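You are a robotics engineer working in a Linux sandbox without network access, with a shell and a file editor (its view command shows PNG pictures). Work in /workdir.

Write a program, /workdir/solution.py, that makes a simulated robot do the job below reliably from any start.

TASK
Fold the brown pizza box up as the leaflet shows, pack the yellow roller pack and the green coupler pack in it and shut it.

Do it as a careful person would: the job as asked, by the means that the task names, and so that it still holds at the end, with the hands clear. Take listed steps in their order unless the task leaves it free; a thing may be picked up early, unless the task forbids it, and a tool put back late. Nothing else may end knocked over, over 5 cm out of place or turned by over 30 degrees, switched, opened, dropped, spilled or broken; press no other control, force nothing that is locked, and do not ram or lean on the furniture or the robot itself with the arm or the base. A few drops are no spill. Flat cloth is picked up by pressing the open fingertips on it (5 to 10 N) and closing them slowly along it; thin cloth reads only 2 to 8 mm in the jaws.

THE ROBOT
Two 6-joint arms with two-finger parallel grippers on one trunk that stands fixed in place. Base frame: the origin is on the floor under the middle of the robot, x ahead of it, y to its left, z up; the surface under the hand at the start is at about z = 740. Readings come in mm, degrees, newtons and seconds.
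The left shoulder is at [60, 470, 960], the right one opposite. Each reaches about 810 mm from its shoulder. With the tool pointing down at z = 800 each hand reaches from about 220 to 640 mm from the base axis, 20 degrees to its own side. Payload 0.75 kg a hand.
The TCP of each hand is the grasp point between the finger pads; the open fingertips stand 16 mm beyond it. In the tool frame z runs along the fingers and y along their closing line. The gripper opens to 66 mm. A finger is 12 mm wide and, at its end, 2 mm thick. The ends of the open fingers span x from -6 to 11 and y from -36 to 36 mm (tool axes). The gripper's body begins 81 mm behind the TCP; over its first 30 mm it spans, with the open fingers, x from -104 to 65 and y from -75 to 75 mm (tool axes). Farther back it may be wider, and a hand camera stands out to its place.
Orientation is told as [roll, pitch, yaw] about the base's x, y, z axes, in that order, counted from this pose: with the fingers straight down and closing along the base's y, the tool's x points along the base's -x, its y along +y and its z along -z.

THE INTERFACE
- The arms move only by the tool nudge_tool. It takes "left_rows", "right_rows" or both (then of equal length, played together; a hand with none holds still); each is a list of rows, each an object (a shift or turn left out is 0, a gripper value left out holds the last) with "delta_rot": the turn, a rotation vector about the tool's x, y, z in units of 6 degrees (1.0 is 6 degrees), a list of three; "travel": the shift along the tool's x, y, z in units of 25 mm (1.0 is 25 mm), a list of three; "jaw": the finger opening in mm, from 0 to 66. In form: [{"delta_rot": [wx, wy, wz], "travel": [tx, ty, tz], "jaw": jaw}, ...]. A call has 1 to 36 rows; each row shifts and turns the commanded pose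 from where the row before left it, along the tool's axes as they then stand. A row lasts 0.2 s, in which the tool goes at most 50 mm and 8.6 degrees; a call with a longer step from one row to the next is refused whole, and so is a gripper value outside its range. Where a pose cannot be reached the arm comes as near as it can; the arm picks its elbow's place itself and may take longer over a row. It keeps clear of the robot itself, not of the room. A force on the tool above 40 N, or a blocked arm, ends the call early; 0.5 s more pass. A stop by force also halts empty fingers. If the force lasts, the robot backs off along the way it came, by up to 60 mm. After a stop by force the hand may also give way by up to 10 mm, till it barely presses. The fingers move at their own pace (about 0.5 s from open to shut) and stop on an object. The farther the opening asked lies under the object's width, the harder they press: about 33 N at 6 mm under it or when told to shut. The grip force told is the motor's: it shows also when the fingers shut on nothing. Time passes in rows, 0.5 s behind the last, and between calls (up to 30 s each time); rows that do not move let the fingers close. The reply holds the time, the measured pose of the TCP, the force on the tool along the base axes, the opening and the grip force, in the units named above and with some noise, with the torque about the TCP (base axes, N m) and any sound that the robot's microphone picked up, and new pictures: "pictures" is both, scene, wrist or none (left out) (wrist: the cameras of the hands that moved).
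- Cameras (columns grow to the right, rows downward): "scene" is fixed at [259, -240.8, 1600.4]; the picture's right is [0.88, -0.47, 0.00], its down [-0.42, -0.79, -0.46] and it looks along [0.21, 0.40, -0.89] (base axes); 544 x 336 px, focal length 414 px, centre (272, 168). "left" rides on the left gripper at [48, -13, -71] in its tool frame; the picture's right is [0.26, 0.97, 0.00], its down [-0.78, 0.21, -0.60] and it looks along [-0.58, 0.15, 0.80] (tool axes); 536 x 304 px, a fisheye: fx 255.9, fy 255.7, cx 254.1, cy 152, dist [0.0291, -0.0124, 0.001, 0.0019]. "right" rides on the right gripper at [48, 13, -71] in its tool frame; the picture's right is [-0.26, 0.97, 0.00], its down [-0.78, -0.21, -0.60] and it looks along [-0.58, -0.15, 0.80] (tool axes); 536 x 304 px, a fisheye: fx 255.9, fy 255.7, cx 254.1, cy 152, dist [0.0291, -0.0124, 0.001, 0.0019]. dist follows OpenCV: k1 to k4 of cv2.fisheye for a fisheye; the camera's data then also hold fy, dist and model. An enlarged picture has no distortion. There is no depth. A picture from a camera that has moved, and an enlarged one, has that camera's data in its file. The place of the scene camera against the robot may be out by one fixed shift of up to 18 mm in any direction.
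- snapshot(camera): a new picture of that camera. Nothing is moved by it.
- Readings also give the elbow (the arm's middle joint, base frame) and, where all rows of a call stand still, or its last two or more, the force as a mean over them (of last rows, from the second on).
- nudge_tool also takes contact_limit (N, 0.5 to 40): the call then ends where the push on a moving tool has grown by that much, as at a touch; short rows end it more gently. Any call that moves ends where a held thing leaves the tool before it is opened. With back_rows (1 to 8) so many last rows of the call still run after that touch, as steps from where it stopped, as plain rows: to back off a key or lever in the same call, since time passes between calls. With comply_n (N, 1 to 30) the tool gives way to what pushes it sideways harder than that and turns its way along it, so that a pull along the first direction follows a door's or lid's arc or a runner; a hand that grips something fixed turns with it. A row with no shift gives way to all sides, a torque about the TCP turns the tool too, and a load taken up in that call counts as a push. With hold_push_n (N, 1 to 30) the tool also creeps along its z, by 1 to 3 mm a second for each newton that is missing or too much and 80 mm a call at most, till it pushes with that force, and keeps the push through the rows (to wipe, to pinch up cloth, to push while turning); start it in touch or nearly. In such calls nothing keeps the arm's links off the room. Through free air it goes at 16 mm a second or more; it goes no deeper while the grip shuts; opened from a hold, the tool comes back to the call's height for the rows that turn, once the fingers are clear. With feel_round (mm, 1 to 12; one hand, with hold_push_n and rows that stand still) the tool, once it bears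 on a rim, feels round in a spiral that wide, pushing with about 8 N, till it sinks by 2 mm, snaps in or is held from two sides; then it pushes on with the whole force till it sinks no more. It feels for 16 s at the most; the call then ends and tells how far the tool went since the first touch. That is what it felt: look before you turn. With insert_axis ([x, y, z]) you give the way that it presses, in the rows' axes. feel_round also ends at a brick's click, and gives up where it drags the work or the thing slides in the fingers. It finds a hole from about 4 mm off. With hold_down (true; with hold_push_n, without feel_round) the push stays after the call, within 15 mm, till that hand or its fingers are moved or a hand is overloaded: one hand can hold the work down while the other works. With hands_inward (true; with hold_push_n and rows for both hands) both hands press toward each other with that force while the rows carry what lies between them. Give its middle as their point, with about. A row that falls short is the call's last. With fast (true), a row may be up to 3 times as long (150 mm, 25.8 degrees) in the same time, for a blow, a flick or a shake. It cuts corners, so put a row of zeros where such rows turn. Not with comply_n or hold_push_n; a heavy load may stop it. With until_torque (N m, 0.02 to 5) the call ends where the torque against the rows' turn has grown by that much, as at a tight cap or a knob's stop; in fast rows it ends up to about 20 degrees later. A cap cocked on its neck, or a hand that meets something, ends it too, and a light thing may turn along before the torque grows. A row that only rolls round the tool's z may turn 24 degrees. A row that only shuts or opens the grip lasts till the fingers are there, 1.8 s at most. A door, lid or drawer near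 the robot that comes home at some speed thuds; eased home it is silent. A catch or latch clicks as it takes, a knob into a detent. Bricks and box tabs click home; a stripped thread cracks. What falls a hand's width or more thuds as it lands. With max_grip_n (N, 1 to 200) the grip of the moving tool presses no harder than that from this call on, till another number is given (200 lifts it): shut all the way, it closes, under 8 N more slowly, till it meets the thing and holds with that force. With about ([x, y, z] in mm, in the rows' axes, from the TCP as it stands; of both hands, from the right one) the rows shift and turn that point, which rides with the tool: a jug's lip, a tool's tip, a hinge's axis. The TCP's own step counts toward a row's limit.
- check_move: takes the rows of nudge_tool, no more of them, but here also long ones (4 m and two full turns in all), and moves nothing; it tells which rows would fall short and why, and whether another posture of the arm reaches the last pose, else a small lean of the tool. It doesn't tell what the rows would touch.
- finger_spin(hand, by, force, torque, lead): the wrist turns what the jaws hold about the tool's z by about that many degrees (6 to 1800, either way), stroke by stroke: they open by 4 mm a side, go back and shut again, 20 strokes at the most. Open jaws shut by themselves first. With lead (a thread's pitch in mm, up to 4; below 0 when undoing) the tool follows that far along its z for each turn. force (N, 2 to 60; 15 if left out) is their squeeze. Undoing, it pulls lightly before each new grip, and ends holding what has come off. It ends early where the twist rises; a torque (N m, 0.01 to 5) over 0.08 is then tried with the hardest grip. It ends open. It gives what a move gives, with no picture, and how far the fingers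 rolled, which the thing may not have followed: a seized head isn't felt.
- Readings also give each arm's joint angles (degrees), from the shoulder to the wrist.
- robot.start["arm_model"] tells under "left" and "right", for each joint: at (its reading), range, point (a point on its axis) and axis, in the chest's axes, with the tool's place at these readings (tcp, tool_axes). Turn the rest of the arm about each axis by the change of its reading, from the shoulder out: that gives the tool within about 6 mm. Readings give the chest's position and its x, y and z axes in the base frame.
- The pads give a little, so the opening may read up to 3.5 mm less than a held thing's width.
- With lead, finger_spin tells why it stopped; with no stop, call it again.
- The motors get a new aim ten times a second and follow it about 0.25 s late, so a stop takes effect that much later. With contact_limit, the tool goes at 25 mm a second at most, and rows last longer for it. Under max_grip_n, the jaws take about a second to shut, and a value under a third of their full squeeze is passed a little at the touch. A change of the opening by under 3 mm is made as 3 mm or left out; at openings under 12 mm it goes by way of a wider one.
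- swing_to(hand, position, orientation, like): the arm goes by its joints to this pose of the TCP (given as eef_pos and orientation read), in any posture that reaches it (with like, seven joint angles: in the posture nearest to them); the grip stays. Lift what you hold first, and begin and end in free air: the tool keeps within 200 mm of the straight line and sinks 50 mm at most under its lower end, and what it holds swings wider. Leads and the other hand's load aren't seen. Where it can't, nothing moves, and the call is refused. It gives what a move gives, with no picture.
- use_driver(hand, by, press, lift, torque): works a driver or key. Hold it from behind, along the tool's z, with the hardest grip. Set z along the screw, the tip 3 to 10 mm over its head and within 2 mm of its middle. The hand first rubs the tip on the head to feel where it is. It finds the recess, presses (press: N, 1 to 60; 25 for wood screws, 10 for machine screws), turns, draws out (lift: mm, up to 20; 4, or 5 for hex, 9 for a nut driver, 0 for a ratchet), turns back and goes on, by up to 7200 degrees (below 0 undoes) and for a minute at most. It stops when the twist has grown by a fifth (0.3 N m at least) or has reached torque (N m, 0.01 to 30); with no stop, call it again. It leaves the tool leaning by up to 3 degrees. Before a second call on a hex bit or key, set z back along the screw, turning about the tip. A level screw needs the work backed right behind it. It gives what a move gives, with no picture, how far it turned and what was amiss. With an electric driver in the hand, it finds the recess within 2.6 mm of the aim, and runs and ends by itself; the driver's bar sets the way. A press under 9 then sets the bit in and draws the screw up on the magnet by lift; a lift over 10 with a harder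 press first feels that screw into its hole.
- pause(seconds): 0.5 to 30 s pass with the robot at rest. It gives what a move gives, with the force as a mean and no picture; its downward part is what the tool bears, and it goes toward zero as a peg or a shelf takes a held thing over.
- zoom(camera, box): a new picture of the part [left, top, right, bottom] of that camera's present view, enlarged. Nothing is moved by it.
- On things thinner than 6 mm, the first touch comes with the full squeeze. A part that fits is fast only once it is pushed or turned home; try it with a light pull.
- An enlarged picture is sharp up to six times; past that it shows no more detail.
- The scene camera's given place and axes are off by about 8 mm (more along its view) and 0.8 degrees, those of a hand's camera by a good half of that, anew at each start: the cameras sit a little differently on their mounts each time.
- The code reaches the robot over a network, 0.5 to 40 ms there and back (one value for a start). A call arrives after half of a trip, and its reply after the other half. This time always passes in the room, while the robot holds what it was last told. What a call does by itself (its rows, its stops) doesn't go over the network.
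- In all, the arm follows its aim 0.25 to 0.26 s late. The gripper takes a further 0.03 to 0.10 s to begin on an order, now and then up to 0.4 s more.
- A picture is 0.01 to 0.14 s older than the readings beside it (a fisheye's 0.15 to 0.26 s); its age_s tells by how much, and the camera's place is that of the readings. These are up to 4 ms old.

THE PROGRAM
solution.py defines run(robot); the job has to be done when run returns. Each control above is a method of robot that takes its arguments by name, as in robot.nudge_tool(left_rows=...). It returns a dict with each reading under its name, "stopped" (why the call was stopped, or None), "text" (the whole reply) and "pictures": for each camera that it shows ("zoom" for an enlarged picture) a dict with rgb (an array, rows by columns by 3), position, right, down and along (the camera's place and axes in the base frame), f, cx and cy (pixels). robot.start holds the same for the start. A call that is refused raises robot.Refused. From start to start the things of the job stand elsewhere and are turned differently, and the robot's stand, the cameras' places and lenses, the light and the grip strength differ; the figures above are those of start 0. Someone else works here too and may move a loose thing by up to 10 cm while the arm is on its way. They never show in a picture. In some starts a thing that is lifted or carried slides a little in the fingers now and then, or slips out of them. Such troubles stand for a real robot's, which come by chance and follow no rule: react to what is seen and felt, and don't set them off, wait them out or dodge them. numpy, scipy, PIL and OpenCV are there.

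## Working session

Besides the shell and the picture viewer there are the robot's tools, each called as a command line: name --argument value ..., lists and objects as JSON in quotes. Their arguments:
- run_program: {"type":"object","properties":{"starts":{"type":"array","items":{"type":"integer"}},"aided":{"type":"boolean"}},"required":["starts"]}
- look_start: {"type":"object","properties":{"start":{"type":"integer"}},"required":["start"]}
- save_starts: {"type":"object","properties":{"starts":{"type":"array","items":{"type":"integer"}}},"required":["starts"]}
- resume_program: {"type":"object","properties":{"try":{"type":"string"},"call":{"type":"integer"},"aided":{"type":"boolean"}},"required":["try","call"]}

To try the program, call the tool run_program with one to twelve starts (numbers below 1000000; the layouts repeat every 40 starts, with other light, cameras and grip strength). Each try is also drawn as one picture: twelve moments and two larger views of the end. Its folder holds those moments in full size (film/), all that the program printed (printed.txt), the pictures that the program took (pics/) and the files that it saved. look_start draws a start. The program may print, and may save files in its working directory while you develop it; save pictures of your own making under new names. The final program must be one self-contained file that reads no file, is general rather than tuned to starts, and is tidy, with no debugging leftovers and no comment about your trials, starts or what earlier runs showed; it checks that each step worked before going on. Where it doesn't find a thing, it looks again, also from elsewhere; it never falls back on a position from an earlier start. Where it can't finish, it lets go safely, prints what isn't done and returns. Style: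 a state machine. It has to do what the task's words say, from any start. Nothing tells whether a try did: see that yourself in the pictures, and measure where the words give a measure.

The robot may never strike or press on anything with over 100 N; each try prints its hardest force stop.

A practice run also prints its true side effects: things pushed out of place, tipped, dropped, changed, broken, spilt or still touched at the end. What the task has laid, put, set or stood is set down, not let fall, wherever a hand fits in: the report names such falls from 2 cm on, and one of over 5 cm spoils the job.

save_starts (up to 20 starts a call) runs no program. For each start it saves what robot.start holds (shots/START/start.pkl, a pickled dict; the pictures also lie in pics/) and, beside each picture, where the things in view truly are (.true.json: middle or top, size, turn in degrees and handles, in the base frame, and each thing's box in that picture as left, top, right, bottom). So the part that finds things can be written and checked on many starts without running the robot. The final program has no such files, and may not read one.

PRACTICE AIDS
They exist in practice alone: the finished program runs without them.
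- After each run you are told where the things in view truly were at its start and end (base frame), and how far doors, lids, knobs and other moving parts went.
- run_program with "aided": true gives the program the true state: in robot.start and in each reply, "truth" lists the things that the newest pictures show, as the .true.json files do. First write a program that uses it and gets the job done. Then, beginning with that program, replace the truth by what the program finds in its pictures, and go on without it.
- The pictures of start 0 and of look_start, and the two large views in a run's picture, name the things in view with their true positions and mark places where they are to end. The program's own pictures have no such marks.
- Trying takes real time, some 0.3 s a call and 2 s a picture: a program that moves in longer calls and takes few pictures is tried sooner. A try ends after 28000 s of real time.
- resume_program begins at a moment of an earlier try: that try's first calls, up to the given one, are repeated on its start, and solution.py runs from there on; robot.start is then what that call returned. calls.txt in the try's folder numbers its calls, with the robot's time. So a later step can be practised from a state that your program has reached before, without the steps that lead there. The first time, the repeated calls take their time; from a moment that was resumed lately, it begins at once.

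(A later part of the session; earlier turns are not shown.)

```bash
cd /workdir && cat src/c_card.py src/f_moves.py
```

```text
# ---------------------------------------------------------------- the blank

CARD = 3.0
SIDE, FRONT, EAR, WING, LID, FLAP = 91.5, 81.6, 78.15, 86.9, 134.7, 288.0     # creases, from the floor's middle
TOP, INNER, INNER_EDGE = 134.6, 141.3, 193.0
WALL, EAR_LENGTH, WING_WIDTH, FLAP_LENGTH = 53.4, 60.3, 45.4, 45.6
SIDES = (("far", 1), ("near", -1))


def mirrored(half):
    return half + [(-x, y) for x, y in reversed(half)]


def blank():
    """name: (parent, the crease's outward direction, its distance, the outline as it lies flat)."""
    panels = {
        "floor": (None, None, 0, mirrored([(SIDE, -FRONT), (SIDE, FRONT)])),
        "front": ("floor", -Y, FRONT, mirrored([(92.7, -FRONT), (92.7, -TOP)])),
        "top": ("front", -Y, TOP, mirrored([(89.2, -TOP), (88.9, -INNER)])),
        "inner": ("top", -Y, INNER, mirrored([(88.9, -INNER), (86.1, -193), (68, -193), (66, -195.9),
                                              (34.5, -195.9), (32.5, -193)])),
        "back": ("floor", Y, FRONT, mirrored([(92.7, FRONT), (92.7, LID)])),
        "lid": ("back", Y, LID, mirrored([(87.4, LID), (87.4, FLAP)])),
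        "flap": ("lid", Y, FLAP, mirrored([(82.7, FLAP), (70.7, 333.6)])),
    }
    wall = [(SIDE, -EAR), (144.9, -EAR), (144.9, EAR), (SIDE, EAR)]
    ear = [(94.7, EAR), (142.9, EAR), (143, 118.3), (132.9, 138.5), (94.7, 138.5)]
    wing = [(WING, 141.1), (96.3, 143.3), (105.7, 149.6), (114.9, 159.8), (123.7, 173.7), (132.4, 191),
            (132.3, 264.4), (WING, 282.2)]
    for side, s in SIDES:
        panels[side + " wall"] = ("floor", s * X, SIDE, [(s * x, y) for x, y in wall])
        panels[side + " wing"] = ("lid", s * X, WING, [(s * x, y) for x, y in wing])
        for end, e in (("front", -1), ("back", 1)):
            panels[f"{side} {end} ear"] = (side + " wall", e * Y, EAR, [(s * x, e * y) for x, y in ear])
    return panels


PANELS = blank()
CREASES = list(PANELS)[1:]
OUTLINES = [np.array(panel[3], np.float32) for panel in PANELS.values()]


def rim_samples():
    """Points along the panels' outlines: the panel's number, the point and the outward direction."""
    owners, points, outward = [], [], []
    for number, outline in enumerate(OUTLINES):
        sense = np.sign(cv2.contourArea(outline, oriented=True))
        for a, b in zip(outline, np.roll(outline, -1, axis=0)):
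            length = np.linalg.norm(b - a)
            count = int((length - 2) / 6)
            for k in range(count):
                owners.append(number)
                points.append([*(a + unit(b - a) * (2 + (k + 0.5) / count * (length - 4))), 0])
                outward.append(sense * np.cross([*unit(b - a), 0], Z))
    return np.array(owners), np.array(points), np.array(outward)


def fine_outline(outline):
    """An outline with corners every 20 mm, so that it stays true in a fisheye."""
    pairs = zip(outline, np.roll(outline, -1, axis=0))
    points = np.vstack([np.linspace(a, b, int(np.linalg.norm(b - a) / 20) + 1, endpoint=False) for a, b in pairs])
    return np.c_[points, np.zeros(len(points))]


def panel_mask(outline):
    """A panel drawn at two pixels a millimetre, with the origin at pixel (400, 400)."""
    return cv2.fillPoly(np.zeros((1100, 800), np.uint8), [np.round(outline * 2 + 400).astype(np.int32)], 1) > 0


def face_samples(number):
    """Points all over a panel, its rim included."""
    grid = np.mgrid[-144:145:9, -198:340:9, 0:1].reshape(3, -1).T
    inside = PANEL_MASKS[number][grid[:, 1] * 2 + 400, grid[:, 0] * 2 + 400]
    return np.vstack([grid[inside], RIM_POINT[RIM_OWNER == number], FINE_OUTLINES[number]])


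RIM_OWNER, RIM_POINT, RIM_OUTWARD = rim_samples()
FINE_OUTLINES = [fine_outline(outline) for outline in OUTLINES]
PANEL_MASKS = [panel_mask(outline) for outline in OUTLINES]
FACES = {name: face_samples(number) for number, name in enumerate(PANELS)}
FACE_OWNER = np.repeat(list(FACES), [len(face) for face in FACES.values()])


class Box:
    """Where the blank lies and how far each crease is folded."""

    NAMES = ["x", "y", "yaw"] + CREASES

    def __init__(self, values=None):
        self.values = np.zeros(len(self.NAMES)) if values is None else np.array(values, float)

    def __getitem__(self, name):
        return self.values[self.NAMES.index(name)]

    def placed(self, x, y, yaw):
        return Box([x, y, yaw, *self.values[3:]])

    def folded(self, angles):
        return Box([angles.get(name, value) for name, value in zip(self.NAMES, self.values)])

    def frame(self):
        return shift(self["x"], self["y"], TABLE) @ turn(Z, self["yaw"])

    @cached_property
    def local(self):
        """For each panel, the pose in the box frame that takes its flat outline to the middle of its thickness."""
        poses = {"floor": shift(z=CARD / 2)}
        for name, angle in zip(CREASES, self.values[3:]):
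            parent, outward, distance, _ = PANELS[name]
            fold = turn((outward[1], -outward[0], 0), angle)
            fold[:3, 3] = distance * (outward - fold[:3, :3] @ outward)
            poses[name] = poses[parent] @ fold
        return poses

    @cached_property
    def cloud(self):
        """Points all over the card, in the box frame."""
        return np.vstack([apply(self.local[name], face) for name, face in FACES.items()])

    def panels(self):
        return self.frame() @ np.array(list(self.local.values()))

    def outlines(self):
        return [apply(pose, outline) for pose, outline in zip(self.panels(), FINE_OUTLINES)]

    def rim(self, eye):
        """The rim samples on the faces that are turned toward an eye, and their outward directions."""
        poses = self.panels()
        facing = np.sign(np.einsum("ij,ij->i", eye - poses[:, :3, 3], poses[:, :3, 2]))
        local = RIM_POINT + np.outer(facing[RIM_OWNER], Z * CARD / 2)
        turns = poses[RIM_OWNER, :3, :3]
        return (np.einsum("nij,nj->ni", turns, local) + poses[RIM_OWNER, :3, 3],
                np.einsum("nij,nj->ni", turns, RIM_OUTWARD))

    def first_hit(self, eye, points):
        """How far behind each point the ray from an eye first meets another panel than the point's own."""
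        length = np.linalg.norm(points - eye, axis=1)
        nearest = np.full(len(points), np.inf)
        for number, (pose, mask) in enumerate(zip(self.panels(), PANEL_MASKS)):
            start = apply(invert(pose), eye)
            rays = (points - eye) @ pose[:3, :3]
            share = (np.sign(start[2]) * CARD / 2 - start[2]) / (rays[:, 2] + 1e-9)
            cell = np.clip((start[:2] + share[:, None] * rays[:, :2]) * 2 + 400.5, 0, [799, 1099]).astype(int)
            hit = mask[cell[:, 1], cell[:, 0]] & (share > 0) & (RIM_OWNER != number)
            nearest[hit] = np.minimum(nearest[hit], (share[hit] - 1) * length[hit])
        return nearest


# ---------------------------------------------------------------- the hand's shape

def block(xs, ys, zs):
    return np.array(list(product(xs, ys, zs)), float)


def faces(corners):
    return np.unique(ConvexHull(corners).equations.round(4), axis=0)


FINGER = np.vstack([block((-1.6, 10), (0, 2), (TIP_Z,)), block((-27, 27), (6.5, 30), (-59,)),
                    block((-27, 27), (8, 42), (-81,))])
BODY = [block((-28, 28), (-52, 52), (-81, -130)), block((-104, -28), (-24, 24), (-95, -135)),
        block((28, 65), (-30, 30), (-60, -100)), block((-40, 40), (-35, 35), (-130, -240))]
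FINGER_FACES, BODY_FACES = faces(FINGER), [faces(part) for part in BODY]
BODY_POINTS = np.unique([(a + b) / 2 for part in BODY for a, b in product(part, part) if (a != b).sum() < 2], axis=0)


def outside(planes, points):
    """About how far points are from a convex solid."""
    return (points @ planes[:, :3].T + planes[:, 3]).max(axis=-1)


def from_fingers(points, gap):
    return outside(FINGER_FACES, np.stack([points[..., 0], abs(points[..., 1]) - gap / 2, points[..., 2]], axis=-1))


def from_body(points):
    return np.min([outside(planes, points) for planes in BODY_FACES], axis=0)


def hand_points(gap):
    finger = np.vstack([FINGER, (FINGER[:4] + FINGER[4:8]) / 2]) + Y * gap / 2
    return np.vstack([BODY_POINTS, finger, finger * [1, -1, 1]])


def standing(point, attitude, y=0.0):
    """The tool pose in which the lower corner of tip(y) is at the height of a point, and its middle over it."""
    return tool_at(np.asarray(point) + Z * TIP_HALF * abs(attitude[2, 0]), attitude, y)


def touching(box, panel, spot, attitude, gap, y):
    """The tool pose in which the finger at y just touches a panel's outer face, with its end over a spot."""
    pose = box.local[panel]
    normal = -pose[:3, 2]
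    across = abs(normal @ attitude[:3, 0]) * TIP_HALF + CARD / 2
    start = tool_at(apply(pose, spot) + across * normal, attitude, y)
    face = apply(invert(start) @ pose, FACES[panel] - Z * CARD / 2)
    backs = np.arange(0.0, 45, 1.5)
    points = face - backs[:, None, None] * (normal @ attitude[:3, :3])
    inside = (from_fingers(points, gap) < 0) & (points[..., 1] * y >= 0)
    back = backs[inside.any(axis=1)].max(initial=-1.0) + 1.0
    return shift(*back * normal) @ start, back


# ---------------------------------------------------------------- moves, in the box frame

def shapes(box, creases, stations, size):
    """The box at small steps along stations, each a row of angles for some creases."""
    rows = [np.array(stations[0], float)]
    for station in stations[1:]:
        start = rows[-1]
        count = max(1, int(np.ceil(abs(station - start).sum() / size)))
        rows += [start + (station - start) * (k + 1) / count for k in range(count)]
    return [box.folded(dict(zip(creases, row))) for row in rows]


class Move:
    """One way for a hand to do something: keys of (tool pose, opening, shape of the box), the first in free air."""

    touches = ()        # the panels that the fingers may touch
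    footing = ()        # points that have to be over the table
    pushes = None       # a point and a direction, where the move pushes the blank along the table
    cost = 0.0

    def __init__(self, keys):
        self.keys = keys

    @cached_property
    def checks(self):
        return self.keys[:2] + self.keys[:1:-max(1, len(self.keys) // 6)][::-1]

    @cached_property
    def poses(self):
        return np.array([pose for pose, _, _ in self.checks])

    @cached_property
    def points(self):
        return np.vstack([apply(pose, hand_points(gap)) for pose, gap, _ in self.checks])

    @cached_property
    def crowding(self):
        """A cost for coming near the table, or near card that is not to be touched."""
        least = min(apply(pose, BODY_POINTS)[:, 2].min() for pose in self.poses) - 6
        for pose, gap, box in self.checks:
            raised = box.cloud[:, 2] > 6
            points = apply(invert(pose), box.cloud[raised])
            others = points[~np.isin(FACE_OWNER[raised], self.touches)]
            least = min(least, from_body(points).min(initial=99) - 2, from_fingers(others, gap).min(initial=99))
        return 2 * max(0.0, 13 - least) if least > 3 else np.inf


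class Prop(Move):
    """Both open fingertips pressed on the floor, to hold the blank or to slide it."""

    def __init__(self, box, x, y, heading, lean):
        self.spot = np.array([x, y, CARD])
        attitude = turn(Z, heading) @ turn(Y, lean) @ DOWN
        self.footing = [self.spot + s * attitude[:3, 1] * OPEN / 2 for s in (-1, 1)]
        self.cost = abs(lean) / 12
        super().__init__([(standing(self.spot + height * Z, attitude), OPEN, box) for height in (70, 1)])

    @classmethod
    def all(cls, box):
        props = [cls(box, *choice) for choice in
                 product((-40, 0, 40), (-55, -25, 25, 55), range(0, 360, 30), (0, 18, -18, 32, -32))]
        return [prop for prop in props if (np.abs(prop.footing)[:, :2] < (SIDE - 10, FRONT - 8)).all()]


class Lift(Move):
    """The outer pad takes a lying panel by its edge and raises it, with the chain of panels that it ends.

    With one corner of the fingertip pressed against the edge, the finger rocks over onto its other corner.
    That lifts the edge by a few millimetres, enough for the second corner to turn in under it.
    """

    ROLL, YAW = -8.0, 10.0

    def __init__(self, chain, edge, depth, way, along, rock, flip):
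        outward = PANELS[chain[-1]][1]
        axis = np.cross(outward, Z)
        self.flip, self.touches = flip, chain

        def attitude(lean, yaw):
            heading = np.arctan2(-outward[0], outward[1]) / RAD + 90 * (1 - flip) + yaw
            return turn(axis, self.ROLL) @ turn(outward, lean) @ turn(Z, heading) @ DOWN

        def under_edge(box):
            slope = sum(box[name] for name in chain)
            corner = apply(box.local[chain[-1]], edge * outward + along * abs(axis) - Z * CARD / 2)
            pad = max(slope, 77)
            point = corner - np.interp(slope, (0, 77), (4, depth)) * (cos(pad) * outward + sin(pad) * Z)
            point[2] = max(point[2], 0)
            return point, slope

        start, _ = under_edge(way[0])
        self.lying = start[2] < 5
        self.outward, self.pushes = outward, (start, outward)
        yaw, rocked = self.YAW * np.sign(rock), attitude(rock, 0)
        if self.lying:
            start[2] = 0
            self.footing = [start - 2 * outward, start + 14 * outward]
            down = standing(start + 7 * outward, attitude(0, yaw), flip * OPEN / 2)
            self.rocking = [standing(start + height * Z, attitude(*turns), flip * OPEN / 2) for height, *turns in
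                            ((0, 0, yaw), (0, rock / 2, yaw), (0, rock, yaw), (2, rock, yaw), (5, rock, 0))]
        else:
            down = standing(start + 12 * outward, rocked, flip * OPEN / 2)
        keys, self.slopes = [(shift(*10 * outward + 60 * Z) @ down, OPEN, way[0]), (down, OPEN, way[0])], [0, 0]
        for box in way:
            point, slope = under_edge(box)
            if self.lying and point[2] < 7:
                continue
            gap = np.interp(slope, (25, 75), (OPEN, 30))
            keys.append((standing(point, rocked, flip * gap / 2), gap, box))
            self.slopes.append(slope)
        super().__init__(keys)


class Sweep(Move):
    """The shut fingertips push a standing panel round."""

    def __init__(self, panel, spot, way, attitude):
        self.touches = (panel,)
        touches = [touching(box, panel, spot, attitude, 0.0, 0.0) for box in way]
        beside = shift(*-12 * way[0].local[panel][:3, 2]) @ touches[0][0]
        self.cost = max(back for _, back in touches) / 3
        super().__init__([(shift(z=55) @ beside, 0.0, way[0]), (beside, 0.0, way[0])]
                         + [(pose, 0.0, box) for (pose, _), box in zip(touches, way)])


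class Curl(Move):
    """The inner finger folds a panel over and down, till the jaws pinch it against the wall that it hangs from."""

    def __init__(self, chain, spot, way, lean, flip):
        wall, panel = chain[0], chain[-1]
        self.touches = chain
        outward = PANELS[wall][1]
        upright = way[-1].local[wall] @ turn(np.cross(outward, Z), -90)
        upright[:3, 3] = 0
        heading = np.arctan2(-outward[0], outward[1]) / RAD + 90 * (1 - flip)
        attitude = upright @ turn(outward, lean) @ turn(Z, heading) @ DOWN
        keys = []
        for box in way:
            pose, _ = touching(box, panel, spot, attitude, OPEN, -flip * OPEN / 2)
            end = apply(pose, tip(-flip * OPEN / 2))
            span = apply(invert(way[-1].local[wall]), end)[2] + CARD / 2
            folded = sum(box[name] for name in chain[1:])
            gap = min(OPEN, abs(span) + np.interp(folded, (70, 105, 140), (60, 16, 0)))
            keys.append((tool_at(end, attitude, -flip * gap / 2), gap, box))
        beside = shift(*-12 * way[0].local[panel][:3, 2]) @ keys[0][0]
        super().__init__([(beside @ shift(z=-45), OPEN, way[0]), (beside, OPEN, way[0])] + keys)


class Carry(Move):
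    """The jaws grip a panel by its faces and take it along."""

    def __init__(self, panel, spot, heading, flip, way, touches=()):
        self.touches = (panel, *touches)
        inward = -apply(turn(Z, heading), X)
        grasp = np.eye(4)
        grasp[:3, :3] = np.c_[np.cross(flip * Z, inward), flip * Z, inward]
        grasp = tool_at(spot, grasp)
        first = way[0].local[panel] @ grasp
        super().__init__([(first @ shift(z=-55), 36.0, way[0]), (first, 36.0, way[0])]
                         + [(box.local[panel] @ grasp, CARD, box) for box in way])
```

```bash
cd /workdir && cat src/g_job.py lab.py steps.py solution.py
```

```text
# ---------------------------------------------------------------- the room

class Room:
    """How high things stand around the work, and where the table is, on a grid."""

    CELL, CORNER, SIZE = 10.0, np.array([-100.0, -800.0]), (110, 180)

    def __init__(self):
        self.x, self.y = self.CORNER[:, None, None] + (np.indices(self.SIZE) + 0.5) * self.CELL
        self.table = self.x > 255
        self.floor_things = np.zeros(self.SIZE, bool)
        self.heights = np.where(self.x < 190, 110.0, -99.0)

    def at(self, grid, points):
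        cells = np.clip((points[..., :2] - self.CORNER) / self.CELL, 0, np.array(self.SIZE) - 1).astype(int)
        return grid[cells[..., 0], cells[..., 1]]

    def hits(self, points):
        return (points[..., 2] - TABLE < self.at(self.heights, points)).any(axis=-1)


def frames_of(places):
    return np.array([shift(x, y, TABLE) @ turn(Z, yaw) for x, y, yaw in places])


def carried(frames, points):
    """Points of the box frame in each of many frames."""
    return np.asarray(points) @ frames[:, :3, :3].swapaxes(1, 2) + frames[:, None, :3, 3]


# ---------------------------------------------------------------- the job

def note(*words):
    pass


def overfold(angle):
    """How far a crease has to be held for a while, so that it springs back to an angle."""
    return (angle + 4.5) / 0.63


def springs_to(angle):
    return max(0.0, 0.63 * angle - 4.5)


class Job:
    def __init__(self, robot):
        self.link = Link(robot)
        self.arms = [Arm(self.link, name) for name in ("left", "right")]
        self.sight = Sight(self.link, self.arms)
        self.room = Room()
        self.box = None

    def other(self, arm):
        return self.arms[arm is self.arms[0]]

    # ------------------------------------------------------------ planning

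    def rate(self, arm, moves, frames):
        """The cost of each move for an arm, with the box in each of some frames."""
        costs = np.full((len(frames), len(moves)), np.inf)
        for k, move in enumerate(moves):
            cost = arm.strain(frames[:, None] @ move.poses)
            able = np.flatnonzero(np.isfinite(cost))
            if len(able) and np.isfinite(move.crowding):
                free = ~self.room.hits(carried(frames[able], move.points[move.points[:, 2] < 330]))
                if len(move.footing):
                    free &= self.room.at(self.room.table, carried(frames[able], move.footing)).all(axis=1)
                costs[able[free], k] = cost[able[free]] + move.crowding + move.cost
        return costs

    @staticmethod
    def pairing(work, hold, side):
        """The cost of a move and a hold together; side is 1 if the left hand works."""
        pose, gap, box = hold.keys[-1]
        points = apply(invert(pose), np.vstack([work.points] + [
            shape.cloud[np.isin(FACE_OWNER, work.touches)][::3] for _, _, shape in work.checks[2:]]))
        apart = min(from_body(points).min(), from_fingers(points, gap).min())
        wrists = work.poses[:, :3, 3] - HAND * work.poses[:, :3, 2]
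        crossing = (side * (wrists - apply(pose, -HAND * Z))[:, 1]).min()
        if apart < 12 or crossing < 20:
            return np.inf
        lever = abs(np.cross(work.pushes[0] - hold.spot, work.pushes[1])[2]) if work.pushes else 0.0
        return max(0, 35 - apart) + max(0, 120 - crossing) / 8 + lever / 8

    def places(self):
        """Where the box may be slid to, nearest first, and the cost of taking it there."""
        here = self.box.values[:3]
        grid = np.array(list(product(np.arange(260, 521, 10), np.arange(-60, 261, 10), [here[2]])), float)
        costs = 8 + np.linalg.norm((grid - here) * (1, 1, 3), axis=1) / 20
        order = np.argsort(costs)
        return np.vstack([here, grid[order]]), np.r_[0, costs[order]]

    def plan(self, works, holds, patience=0.0):
        """The best place for the box, arm, move and hold; patience favours leaving the box where it is."""
        places, detours = self.places()
        detours[1:] += patience
        best, pairs = (np.inf,), {}
        for first, last in zip([0, *range(1, len(places), 250)], [*range(1, len(places), 250), len(places)]):
            if detours[first] >= best[0]:
                break
            frames = frames_of(places[first:last])
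            for arm in self.arms:
                work_costs = self.rate(arm, works, frames) + detours[first:last, None]
                open_places = np.flatnonzero(work_costs.min(axis=1) < best[0])
                if not len(open_places):
                    continue
                work_costs = work_costs[open_places]
                hold_costs = self.rate(self.other(arm), holds, frames[open_places])
                totals = (work_costs[:, :, None] + hold_costs[:, None, :]) if holds else work_costs[:, :, None]
                bounds = totals.min(axis=0)
                for w, h in zip(*np.unravel_index(np.argsort(bounds, axis=None), bounds.shape)):
                    if bounds[w, h] >= best[0]:
                        break
                    if (arm, w, h) not in pairs:
                        pairs[arm, w, h] = self.pairing(works[w], holds[h], -arm.side) if holds else 0.0
                    if bounds[w, h] + pairs[arm, w, h] < best[0]:
                        place = places[first + open_places[totals[:, w, h].argmin()]]
                        best = (bounds[w, h] + pairs[arm, w, h], place, arm, works[w], holds[h] if holds else None)
        note("plan", self, best)
        if not np.isfinite(best[0]):
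            raise Failure("the hands cannot reach it")
        return best[1:]

    def clearance(self, arm, path, gap):
        """How near a hand comes to the box, the other hand and the room along a path of joint angles."""
        other = self.other(arm)
        cloud = self.box.cloud[self.box.cloud[:, 2] > 6]
        things = np.vstack([apply(self.box.frame(), cloud), apply(other.goal(), hand_points(other.jaw))])
        least = np.inf
        for pose in map(arm.forward, path):
            points = apply(invert(pose), things)
            least = min(least, from_body(points).min(), from_fingers(points, gap).min())
            hand = apply(pose, hand_points(gap))
            if self.room.hits(hand) or hand[:, 2].min() < TABLE + 5:
                least = min(least, 0.0)
        return least

    def travel(self, arm, pose, gap=OPEN):
        """Take a hand to a pose by the lowest way that keeps clear of everything."""
        end, rest = arm.inverse(pose), arm.inverse(arm.rest_pose())
        if not np.isfinite(end).all():
            raise Failure(f"the {arm.name} hand cannot reach far enough")
        widest, tried = max(gap, arm.jaw), []
        wanted = min(25.0, self.clearance(arm, [arm.aim, end], widest) - 2)
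        for stops, height in product(([end], [rest, end]), (100, 160, 230, 300)):
            path = [q for a, b in zip([arm.aim, *stops], stops) for q in arm.route(a, b, height)]
            if np.isfinite(path).all():
                tried.append((self.clearance(arm, path, widest), path))
                if tried[-1][0] >= wanted:
                    break
        arm.travel(max(tried, key=lambda item: item[0])[1], gap)

    # ------------------------------------------------------------ looking

    def locate(self):
        """Find the box anew, wherever near it has gone."""
        self.box, _ = find_box(self.sight.overview(), self.box, 150, 30)
        self.look({"x": 5.0, "y": 5.0})

    def look(self, spreads={}, hands=()):
        """Bring the model of the box up to date."""
        points = np.vstack(self.box.outlines())
        views = [self.sight.close_up(points, 8)] + [self.sight.from_hand(arm) for arm in hands]
        self.box, fitting = self.sight.track(self.box, {"x": 3.0, "y": 3.0, "yaw": 2.0, **spreads}, views)
        note("look", self, views, fitting)

    # ------------------------------------------------------------ doing

    def way(self, keys):
        frame = self.box.frame()
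        return [(frame @ pose, gap) for pose, gap, _ in keys]

    def approach(self, arm, move):
        self.travel(arm, *self.way(move.keys)[0])

    def press(self, arm, prop, push=20.0):
        self.approach(arm, prop)
        pose, _ = self.way(prop.keys)[1]
        arm.move(shift(z=10) @ pose, mm=20)
        arm.settle()
        arm.move(pose, mm=4)
        arm.move(pose, push=-push * Z, rest=1)

    def lift_off(self, arm):
        arm.move(arm.goal())
        arm.move([shift(z=height) @ arm.goal() for height in (8, 16, 70)], mm=18)

    def park(self, arm):
        self.travel(arm, arm.rest_pose())

    def slide(self, place):
        frames = frames_of([self.box.values[:3], (self.box.values[:3] + place) / 2, place])
        props = Prop.all(self.box)
        costs = np.array([self.rate(arm, props, frames).max(axis=0) for arm in self.arms])
        heading = unit(frames[0, :3, :3].T @ (frames[2] - frames[0])[:3, 3])
        costs += [np.linalg.norm(prop.spot) / 30 + 6 * abs(heading @ prop.poses[1, :3, 1]) for prop in props]
        a, k = np.unravel_index(costs.argmin(), costs.shape)
        if not np.isfinite(costs[a, k]):
            raise Failure("the blank cannot be slid to where the hands reach it")
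        arm, (pose, _, _) = self.arms[a], props[k].keys[-1]
        self.press(arm, props[k], 15)
        way = [frame @ pose for frame in frames]
        drag = unit((way[-1] - way[0])[:3, 3]) * min(1.0, np.linalg.norm((way[-1] - way[0])[:3, 3]) / 10)
        arm.move(way, mm=8, degrees=2.5, push=15 * (0.5 * drag - Z), rest=1)
        note("slid", self, arm, props[k].spot, props[k].cost * 12, round(abs(drag @ way[0][:3, 1]), 1))
        self.box = self.box.placed(*place)
        self.lift_off(arm)
        self.park(arm)

    def play(self, arm, move, first, last, **options):
        """Go through a move's keys from one to another."""
        numbers = np.arange(first, last + np.sign(last - first + 0.5), np.sign(last - first + 0.5)).astype(int)
        way = self.way(move.keys)
        for part in np.array_split(numbers, min(len(numbers), STEPS[0])):
            done = arm.move([way[k] for k in part], **options)
            note("play", self, arm, {n: round(move.keys[part[-1]][2][n]) for n in move.touches if n in CREASES})
            if not done:
                return False
        return True

    def give_back(self, arm, move, creases):
        """Dwell, then follow the card back as it springs; returns the last key."""
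        self.link.call("pause", seconds=5)
        last = len(move.keys) - 1
        self.box = self.box.folded({name: max(self.box[name], springs_to(move.keys[last][2][name])) for name in creases})
        rest = sum(self.box[name] for name in creases)
        key = max([2] + [k for k in range(2, last) if sum(move.keys[k][2][name] for name in creases) < rest - 5])
        arm.move(self.way(move.keys)[last:key - 1:-1], mm=12, degrees=6)
        return key

    def catch(self, arm, move):
        """Put the fingertip on the table, push it against the edge and rock it in under."""
        frame, at = self.box.frame(), move.flip * OPEN / 2
        down, inward = self.way(move.keys)[1][0], -frame[:3, :3] @ move.outward
        arm.move(shift(z=10) @ down, mm=20)
        arm.settle()
        arm.move(down, mm=4)
        arm.move(down, push=-8 * Z, at=at, rest=1)
        arm.move(frame @ move.rocking[0], mm=2, push=9 * inward - 6 * Z, at=at, rest=2)
        note("edge", self, arm)
        arm.move([frame @ pose for pose in move.rocking[1:3]], degrees=2.5, push=7 * inward - 4 * Z, at=at)
        note("rock", self, arm)
        given = np.clip((apply(arm.pose(), tip(at)) - apply(arm.goal(), tip(at))) @ inward, -2, 7)
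        self.box = self.box.placed(*self.box.values[:2] + given * inward[:2], self.box["yaw"])
        arm.move([self.box.frame() @ pose for pose in move.rocking[3:]], mm=1, degrees=2.5, push=5.5 * inward, at=at)
        note("yaw", self, arm)

    def lift(self, arm, move):
        self.approach(arm, move)
        if move.lying:
            self.catch(arm, move)
        else:
            self.play(arm, move, 1, 1, mm=12)
            arm.settle()
        frame, at = self.box.frame(), move.flip * OPEN / 2
        first = 2
        for slope, push in ((30, 5.5), (50, 3.0), (999, 0.0)):
            last = np.searchsorted(move.slopes, slope) - 1
            if last >= first:
                self.play(arm, move, first, last, mm=6, push=-push * frame[:3, :3] @ move.outward, at=at)
                first = last + 1
        self.give_back(arm, move, move.touches)
        along = frame[:3, :3] @ self.box.local[move.touches[-1]][:3, :3] @ move.outward
        clear = shift(*45 * along) @ arm.goal()
        arm.move([clear, shift(z=20) @ clear], mm=12)

    def sweep(self, arm, move):
        self.approach(arm, move)
        self.play(arm, move, 1, 1, mm=18)
        arm.settle(2.0)
        self.play(arm, move, 2, len(move.keys) - 1, mm=8)
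        self.give_back(arm, move, move.touches)
        arm.move(shift(z=55) @ arm.goal(), mm=14)

    def curl(self, arm, move, squeeze):
        self.approach(arm, move)
        self.play(arm, move, 1, 1, mm=18)
        arm.settle(2.0)
        self.play(arm, move, 2, len(move.keys) - 1, mm=7, max_grip_n=30)
        if squeeze:
            arm.grip(0, rows=6)
        self.link.call("pause", seconds=5)
        note("pinched", self, arm)
        arm.grip(40, max_grip_n=200)
        arm.move(arm.goal() @ shift(z=-70), mm=14)

    def carry(self, arm, move, creases):
        self.approach(arm, move)
        self.play(arm, move, 1, 1, mm=14)
        arm.settle(2.0)
        arm.grip(0, rows=5, max_grip_n=25)
        note("gripped", self, arm)
        move.keys[2:] = [(pose, 0.0, box) for pose, _, box in move.keys[2:]]
        self.play(arm, move, 2, len(move.keys) - 1, mm=12, degrees=6)
        self.give_back(arm, move, creases)
        arm.grip(36, max_grip_n=200)
        arm.move(arm.goal() @ shift(z=-55), mm=14)


STEPS = [1]
"""development wrapper: logging, truth, checkpoints"""
import sys, os, pickle, time, traceback, glob
sys.path.insert(0,'/workdir')
import numpy as np, cv2
import build
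open('/workdir/main.py','w').write(build.source()) if open('/workdir/main.py').read()!=build.source() else None
import main as M
np.set_printoptions(precision=1,suppress=True,linewidth=220)
F=None
def log(*a):
    global F
    if F is None: F=open('log.txt','w')
    print(*[round(float(x),1) if isinstance(x,(float,np.floating)) else x for x in a],file=F,flush=True)
def short(n):
    n=n.replace('brown pizza box','').strip().replace('left','near').replace('right','far').replace(' side',' wall').replace('lid wing','wing')
    return {'':'box','front wall':'front','wall top':'top','inner wall':'inner','back wall':'back','lid flap':'flap'}.get(n,n)
def abbr(k): return ''.join(w[0] for w in k.split()).upper()+('g' if 'wing' in k else '') if ' ' in k else k
class Spy:
    def __init__(s,robot,n=0):
        s.r=robot; s.start=robot.start; s.Refused=robot.Refused; s.n=n; s.T={}; s.fresh={}; s.time=robot.start.get('time',0); s.note(robot.start); s.pics=0
    def note(s,r):
        if r.get('truth'):
            s.fresh={short(t['name']):t for t in r['truth']}; s.T.update(s.fresh)
        s.time=r.get('time',s.time)
    def __getattr__(s,name):
        f=getattr(s.r,name)
        def g(**k):
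            r=f(**k); s.n+=1; s.note(r)
            extra=[l for l in r['text'].split('\n') if l and not l.startswith(('left_','right_','chest','time','left joints','right joints','stops so far'))]
            if extra and name not in('zoom','snapshot'): log('  !',s.n,name,' | '.join(extra)[:260])
            return r
        return g
    def box(s):
        b=M.Box(); t=s.T['box']; nom={'near wall':(-91.5,0),'far wall':(91.5,0),'back':(0,81.6),'front':(0,-81.6)}
        nm=[k for k in nom if k in s.fresh]
        A=np.array([(0,0)]+[nom[k] for k in nm],float); B=np.array([t['centre'][:2]]+[s.fresh[k]['pivot'][:2] for k in nm])
        yaw=np.angle(np.sum(((B-B.mean(0))@[1,1j])*((A-A.mean(0))@[1,1j]).conj()))/M.RAD if len(nm)>1 else t['yaw']
        b.values[:2]=B.mean(0)-M.turn(M.Z,yaw)[:2,:2]@A.mean(0); b.values[2]=yaw
        for k in M.CREASES:
            if k in s.T: b.values[b.NAMES.index(k)]=s.T[k]['now']
        return b
    def angles(s,names=None): return ' '.join(f"{abbr(k)}={s.T[k]['now']:.{int(abs(s.T[k]['now'])<9)}f}" for k in names or M.CREASES if k in s.T and (names or abs(s.T[k]['now'])>1.5))+(f" tilt={s.T['box']['tilt']}" if s.T.get('box',{}).get('tilt') else '')
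def mark(job,name):
    spy=job.link.robot; job.link.robot=None; st=job.link.state; job.link.state={k:v for k,v in st.items() if k!='pictures'}
    pickle.dump(dict(job=job,n=spy.n,T=spy.T,start={k:v for k,v in spy.start.items()}),open(f'mark_{name}.pkl','wb'))
    job.link.robot=spy; job.link.state=st; log('MARK',name,spy.n,'t',spy.time)
def restore(robot,run,name):
    d=pickle.load(open(glob.glob(f'/workdir/runs/{run}_*/mark_{name}.pkl')[0],'rb')); job=d['job']
    spy=Spy(robot,d['n']); spy.T={**d['T'],**spy.T}; spy.start=d['start']; job.link.robot=spy
    if 'left_eef_pos' in robot.start: job.link.state=robot.start
    return job
def overlay(view,box,name=None,pose=None):
    im=np.ascontiguousarray(view.rgb[...,::-1].astype(np.uint8))
    for o in box.outlines():
        cv2.polylines(im,[np.round(np.clip(view.project(o,pose)-0.5,-2000,2000)*16).astype(np.int32)],True,(255,80,0),1,cv2.LINE_AA,4)
    if name: cv2.imwrite(name+'.png',im)
    return im
def guard(f,*a):
    try: f(*a)
    except Exception: log(traceback.format_exc()); print('FAILED',traceback.format_exc()[-300:])
CNT=[0]
def note(tag,job,*a):
    spy=job.link.robot
    if tag=='look':
        views,fit=a; CNT[0]+=1
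        for k,v in enumerate(views): overlay(v,job.box,f'ov{spy.n:03d}_{k}')
        est=' '.join(f"{abbr(k)}={job.box[k]:.0f}±{d:.1f}" for k,d in job.sight.doubts.items() if k in M.CREASES)
        if 'box' in spy.T: tb=spy.box(); log(spy.n,'look',job.box.values[:3],'err',job.box.values[:3]-tb.values[:3],'fit',fit,est,'|',spy.angles())
        else: log(spy.n,'look',job.box.values[:3],'fit',fit,est)
        return
    if tag=='plan':
        b=a[0]; log('plan',b[0],*([b[1],b[2].name,getattr(b[3],'tag',None),'crowd',b[3].crowding,'hold',b[4].spot[:2] if b[4] else None,b[4].cost*12 if b[4] else None] if len(b)>1 else [])); return
    if a and isinstance(a[0],M.Arm):
        arm=a[0]; P=M.invert(job.box.frame())@arm.pose(); g=arm.gap(); rest=[x for x in a[1:] if not hasattr(x,'key_poses')]
        if PEEK[0]: v=job.sight.close_up(np.vstack([M.apply(arm.pose(),[[0,0,0]]),M.apply(job.box.frame(),[[0,0,0]])]),40); cv2.imwrite(f'pk{spy.n:03d}.png',v.rgb[...,::-1].astype(np.uint8))
        log(' ',spy.n,tag,'e',np.round((P-M.invert(job.box.frame())@arm.goal())[:3,3]).astype(int),'g',round(g),*[list(r.values()) if isinstance(r,dict) else r for r in rest],'|',spy.angles(job.watch) if PEEK[0] else '')
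    else: log(spy.n,tag,*a)
PEEK=[False]
M.note=note
def rejob(j):
    job=M.Job.__new__(M.Job); job.__dict__.update(j.__dict__); job.room=M.Room(); return job

def tagd(cls,fixed,choices,f=lambda *c:c):
    out=[]
    for c in choices: m=cls(*fixed,*f(*c)); m.tag=c; out.append(m)
    return out
def truly(job,spreads={}):
    job.look(spreads); t=job.link.robot.box(); job.box=M.Box(np.r_[job.box.values[:3],t.values[3:]])
def step(job,name,make,do,watch,hold=True,spreads=None):
    job.watch=watch; log('==',name,'t',job.link.robot.time)
    for k in range(3):
        place,arm,work,prop=job.plan(make(job.box),M.Prop.all(job.box) if hold else [],patience=10*k)
        if np.allclose(place,job.box.values[:3]): break
        job.slide(place); log('  want',place); job.locate(); truly(job)
    other=job.other(arm)
    if hold: job.press(other,prop); truly(job)
    do(arm,work); job.park(arm)
    if hold: job.lift_off(other); job.park(other)
    truly(job,spreads or {k:30 for k in watch}); mark(job,name.replace(' ','_'))
from lab import *
from main import *
def walls(job,side):
    c=side+' wall'
    step(job,c,lambda b:tagd(Lift,([c],SIDE+WALL,14,shapes(b,[c],[[b[c]],[143]],6)),product((-55,-20,20,55),(-28,28),(-1,1))),job.lift,[c])
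def ear(job,side,end):
    s=dict(SIDES)[side]; e=-1 if end=='front' else 1; c=f'{side} {end} ear'
    atts=[(0,0,y) for y in range(0,360,45)]+list(product(range(0,360,45),(15,30),range(0,360,45)))
    step(job,c,lambda b:tagd(Sweep,(c,np.array([s*(SIDE+31),e*(EAR+38),0]),shapes(b,[c],[[b[c]],[135]],15)),atts,lambda *c:[leaning(*c)]),job.sweep,[c,side+' wall'])
FR=['front','top','inner']; BK=['back','lid','flap']
def now(b,ch): return [b[k] for k in ch]
def front(job):
    step(job,'front',lambda b:tagd(Lift,(FR,INNER_EDGE,22,shapes(b,FR,[now(b,FR),(15,10,10),(45,20,17),(88,33,27),(90,50,50)],8)),product((-15,15),(-28,28),(-1,1))),job.lift,FR)
def curl(job):
    step(job,'curl',lambda b:tagd(Curl,(FR,np.array([0,-INNER-30,0]),shapes(b,FR,[now(b,FR),(88,38,38),(90,65,65),(90,90,90)],12)),product((0,-15,15,-28,28),(-1,1))),lambda a,m:(job.curl(a,m,True),setattr(job,'box',job.box.folded(dict.fromkeys(FR,90)))),FR+['far front ear','near front ear'])
def lidlift(job):
    step(job,'lidlift',lambda b:tagd(Lift,(BK,FLAP+FLAP_LENGTH,22,shapes(b,BK,[now(b,BK),(6,4,25),(35,18,30)],4)),product((-35,0,35),(-28,28),(-1,1))),job.lift,BK)
def back(job):
    step(job,'back',lambda b:tagd(Carry,('flap',),product((-30,0,30),(60,90,120),(-1,1)),lambda x,h,f:(np.array([x,FLAP+25,0]),h,f,shapes(b,BK,[now(b,BK),(90,5,10)],8))),lambda a,m:job.carry(a,m,['back']),BK)
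def wing(job,side):
    s=dict(SIDES)[side]; c=side+' wing'
    step(job,c,lambda b:tagd(Carry,(c,),product((20,30,40,55),(-1,1)),lambda t,f:(np.array([s*(WING+27),252,0]),90-s*t,f,shapes(b,[c],[[b[c]],[135]],12))),lambda a,m:job.carry(a,m,[c]),[c]+BK)
def flap(job):
    step(job,'flap',lambda b:tagd(Carry,('flap',),product((-30,0,30),(70,90,110),(-1,1),(30,42)),lambda x,h,f,k:(np.array([x,FLAP+27,0]),h,f,shapes(b,BK,[now(b,BK),(k,0,115)],12))),lambda a,m:job.carry(a,m,['flap']),BK)
import sys; sys.path.insert(0,'/workdir')
from steps import *
def run(robot): guard(body,robot)
def body(robot):
    job=rejob(restore(robot,'020','slid')); PEEK[0]=True; STEPS[0]=2
    job.box=Box(job.box.values)
    for a in job.arms: job.park(a)
    for side in ('far','near'):
        for k in range(3):
            if job.box[side+' wall']<70: walls(job,side)
    if min(job.box['far wall'],job.box['near wall'])<60: return
    for end in ('front','back'):
        for side in ('far','near'): ear(job,side,end)
```

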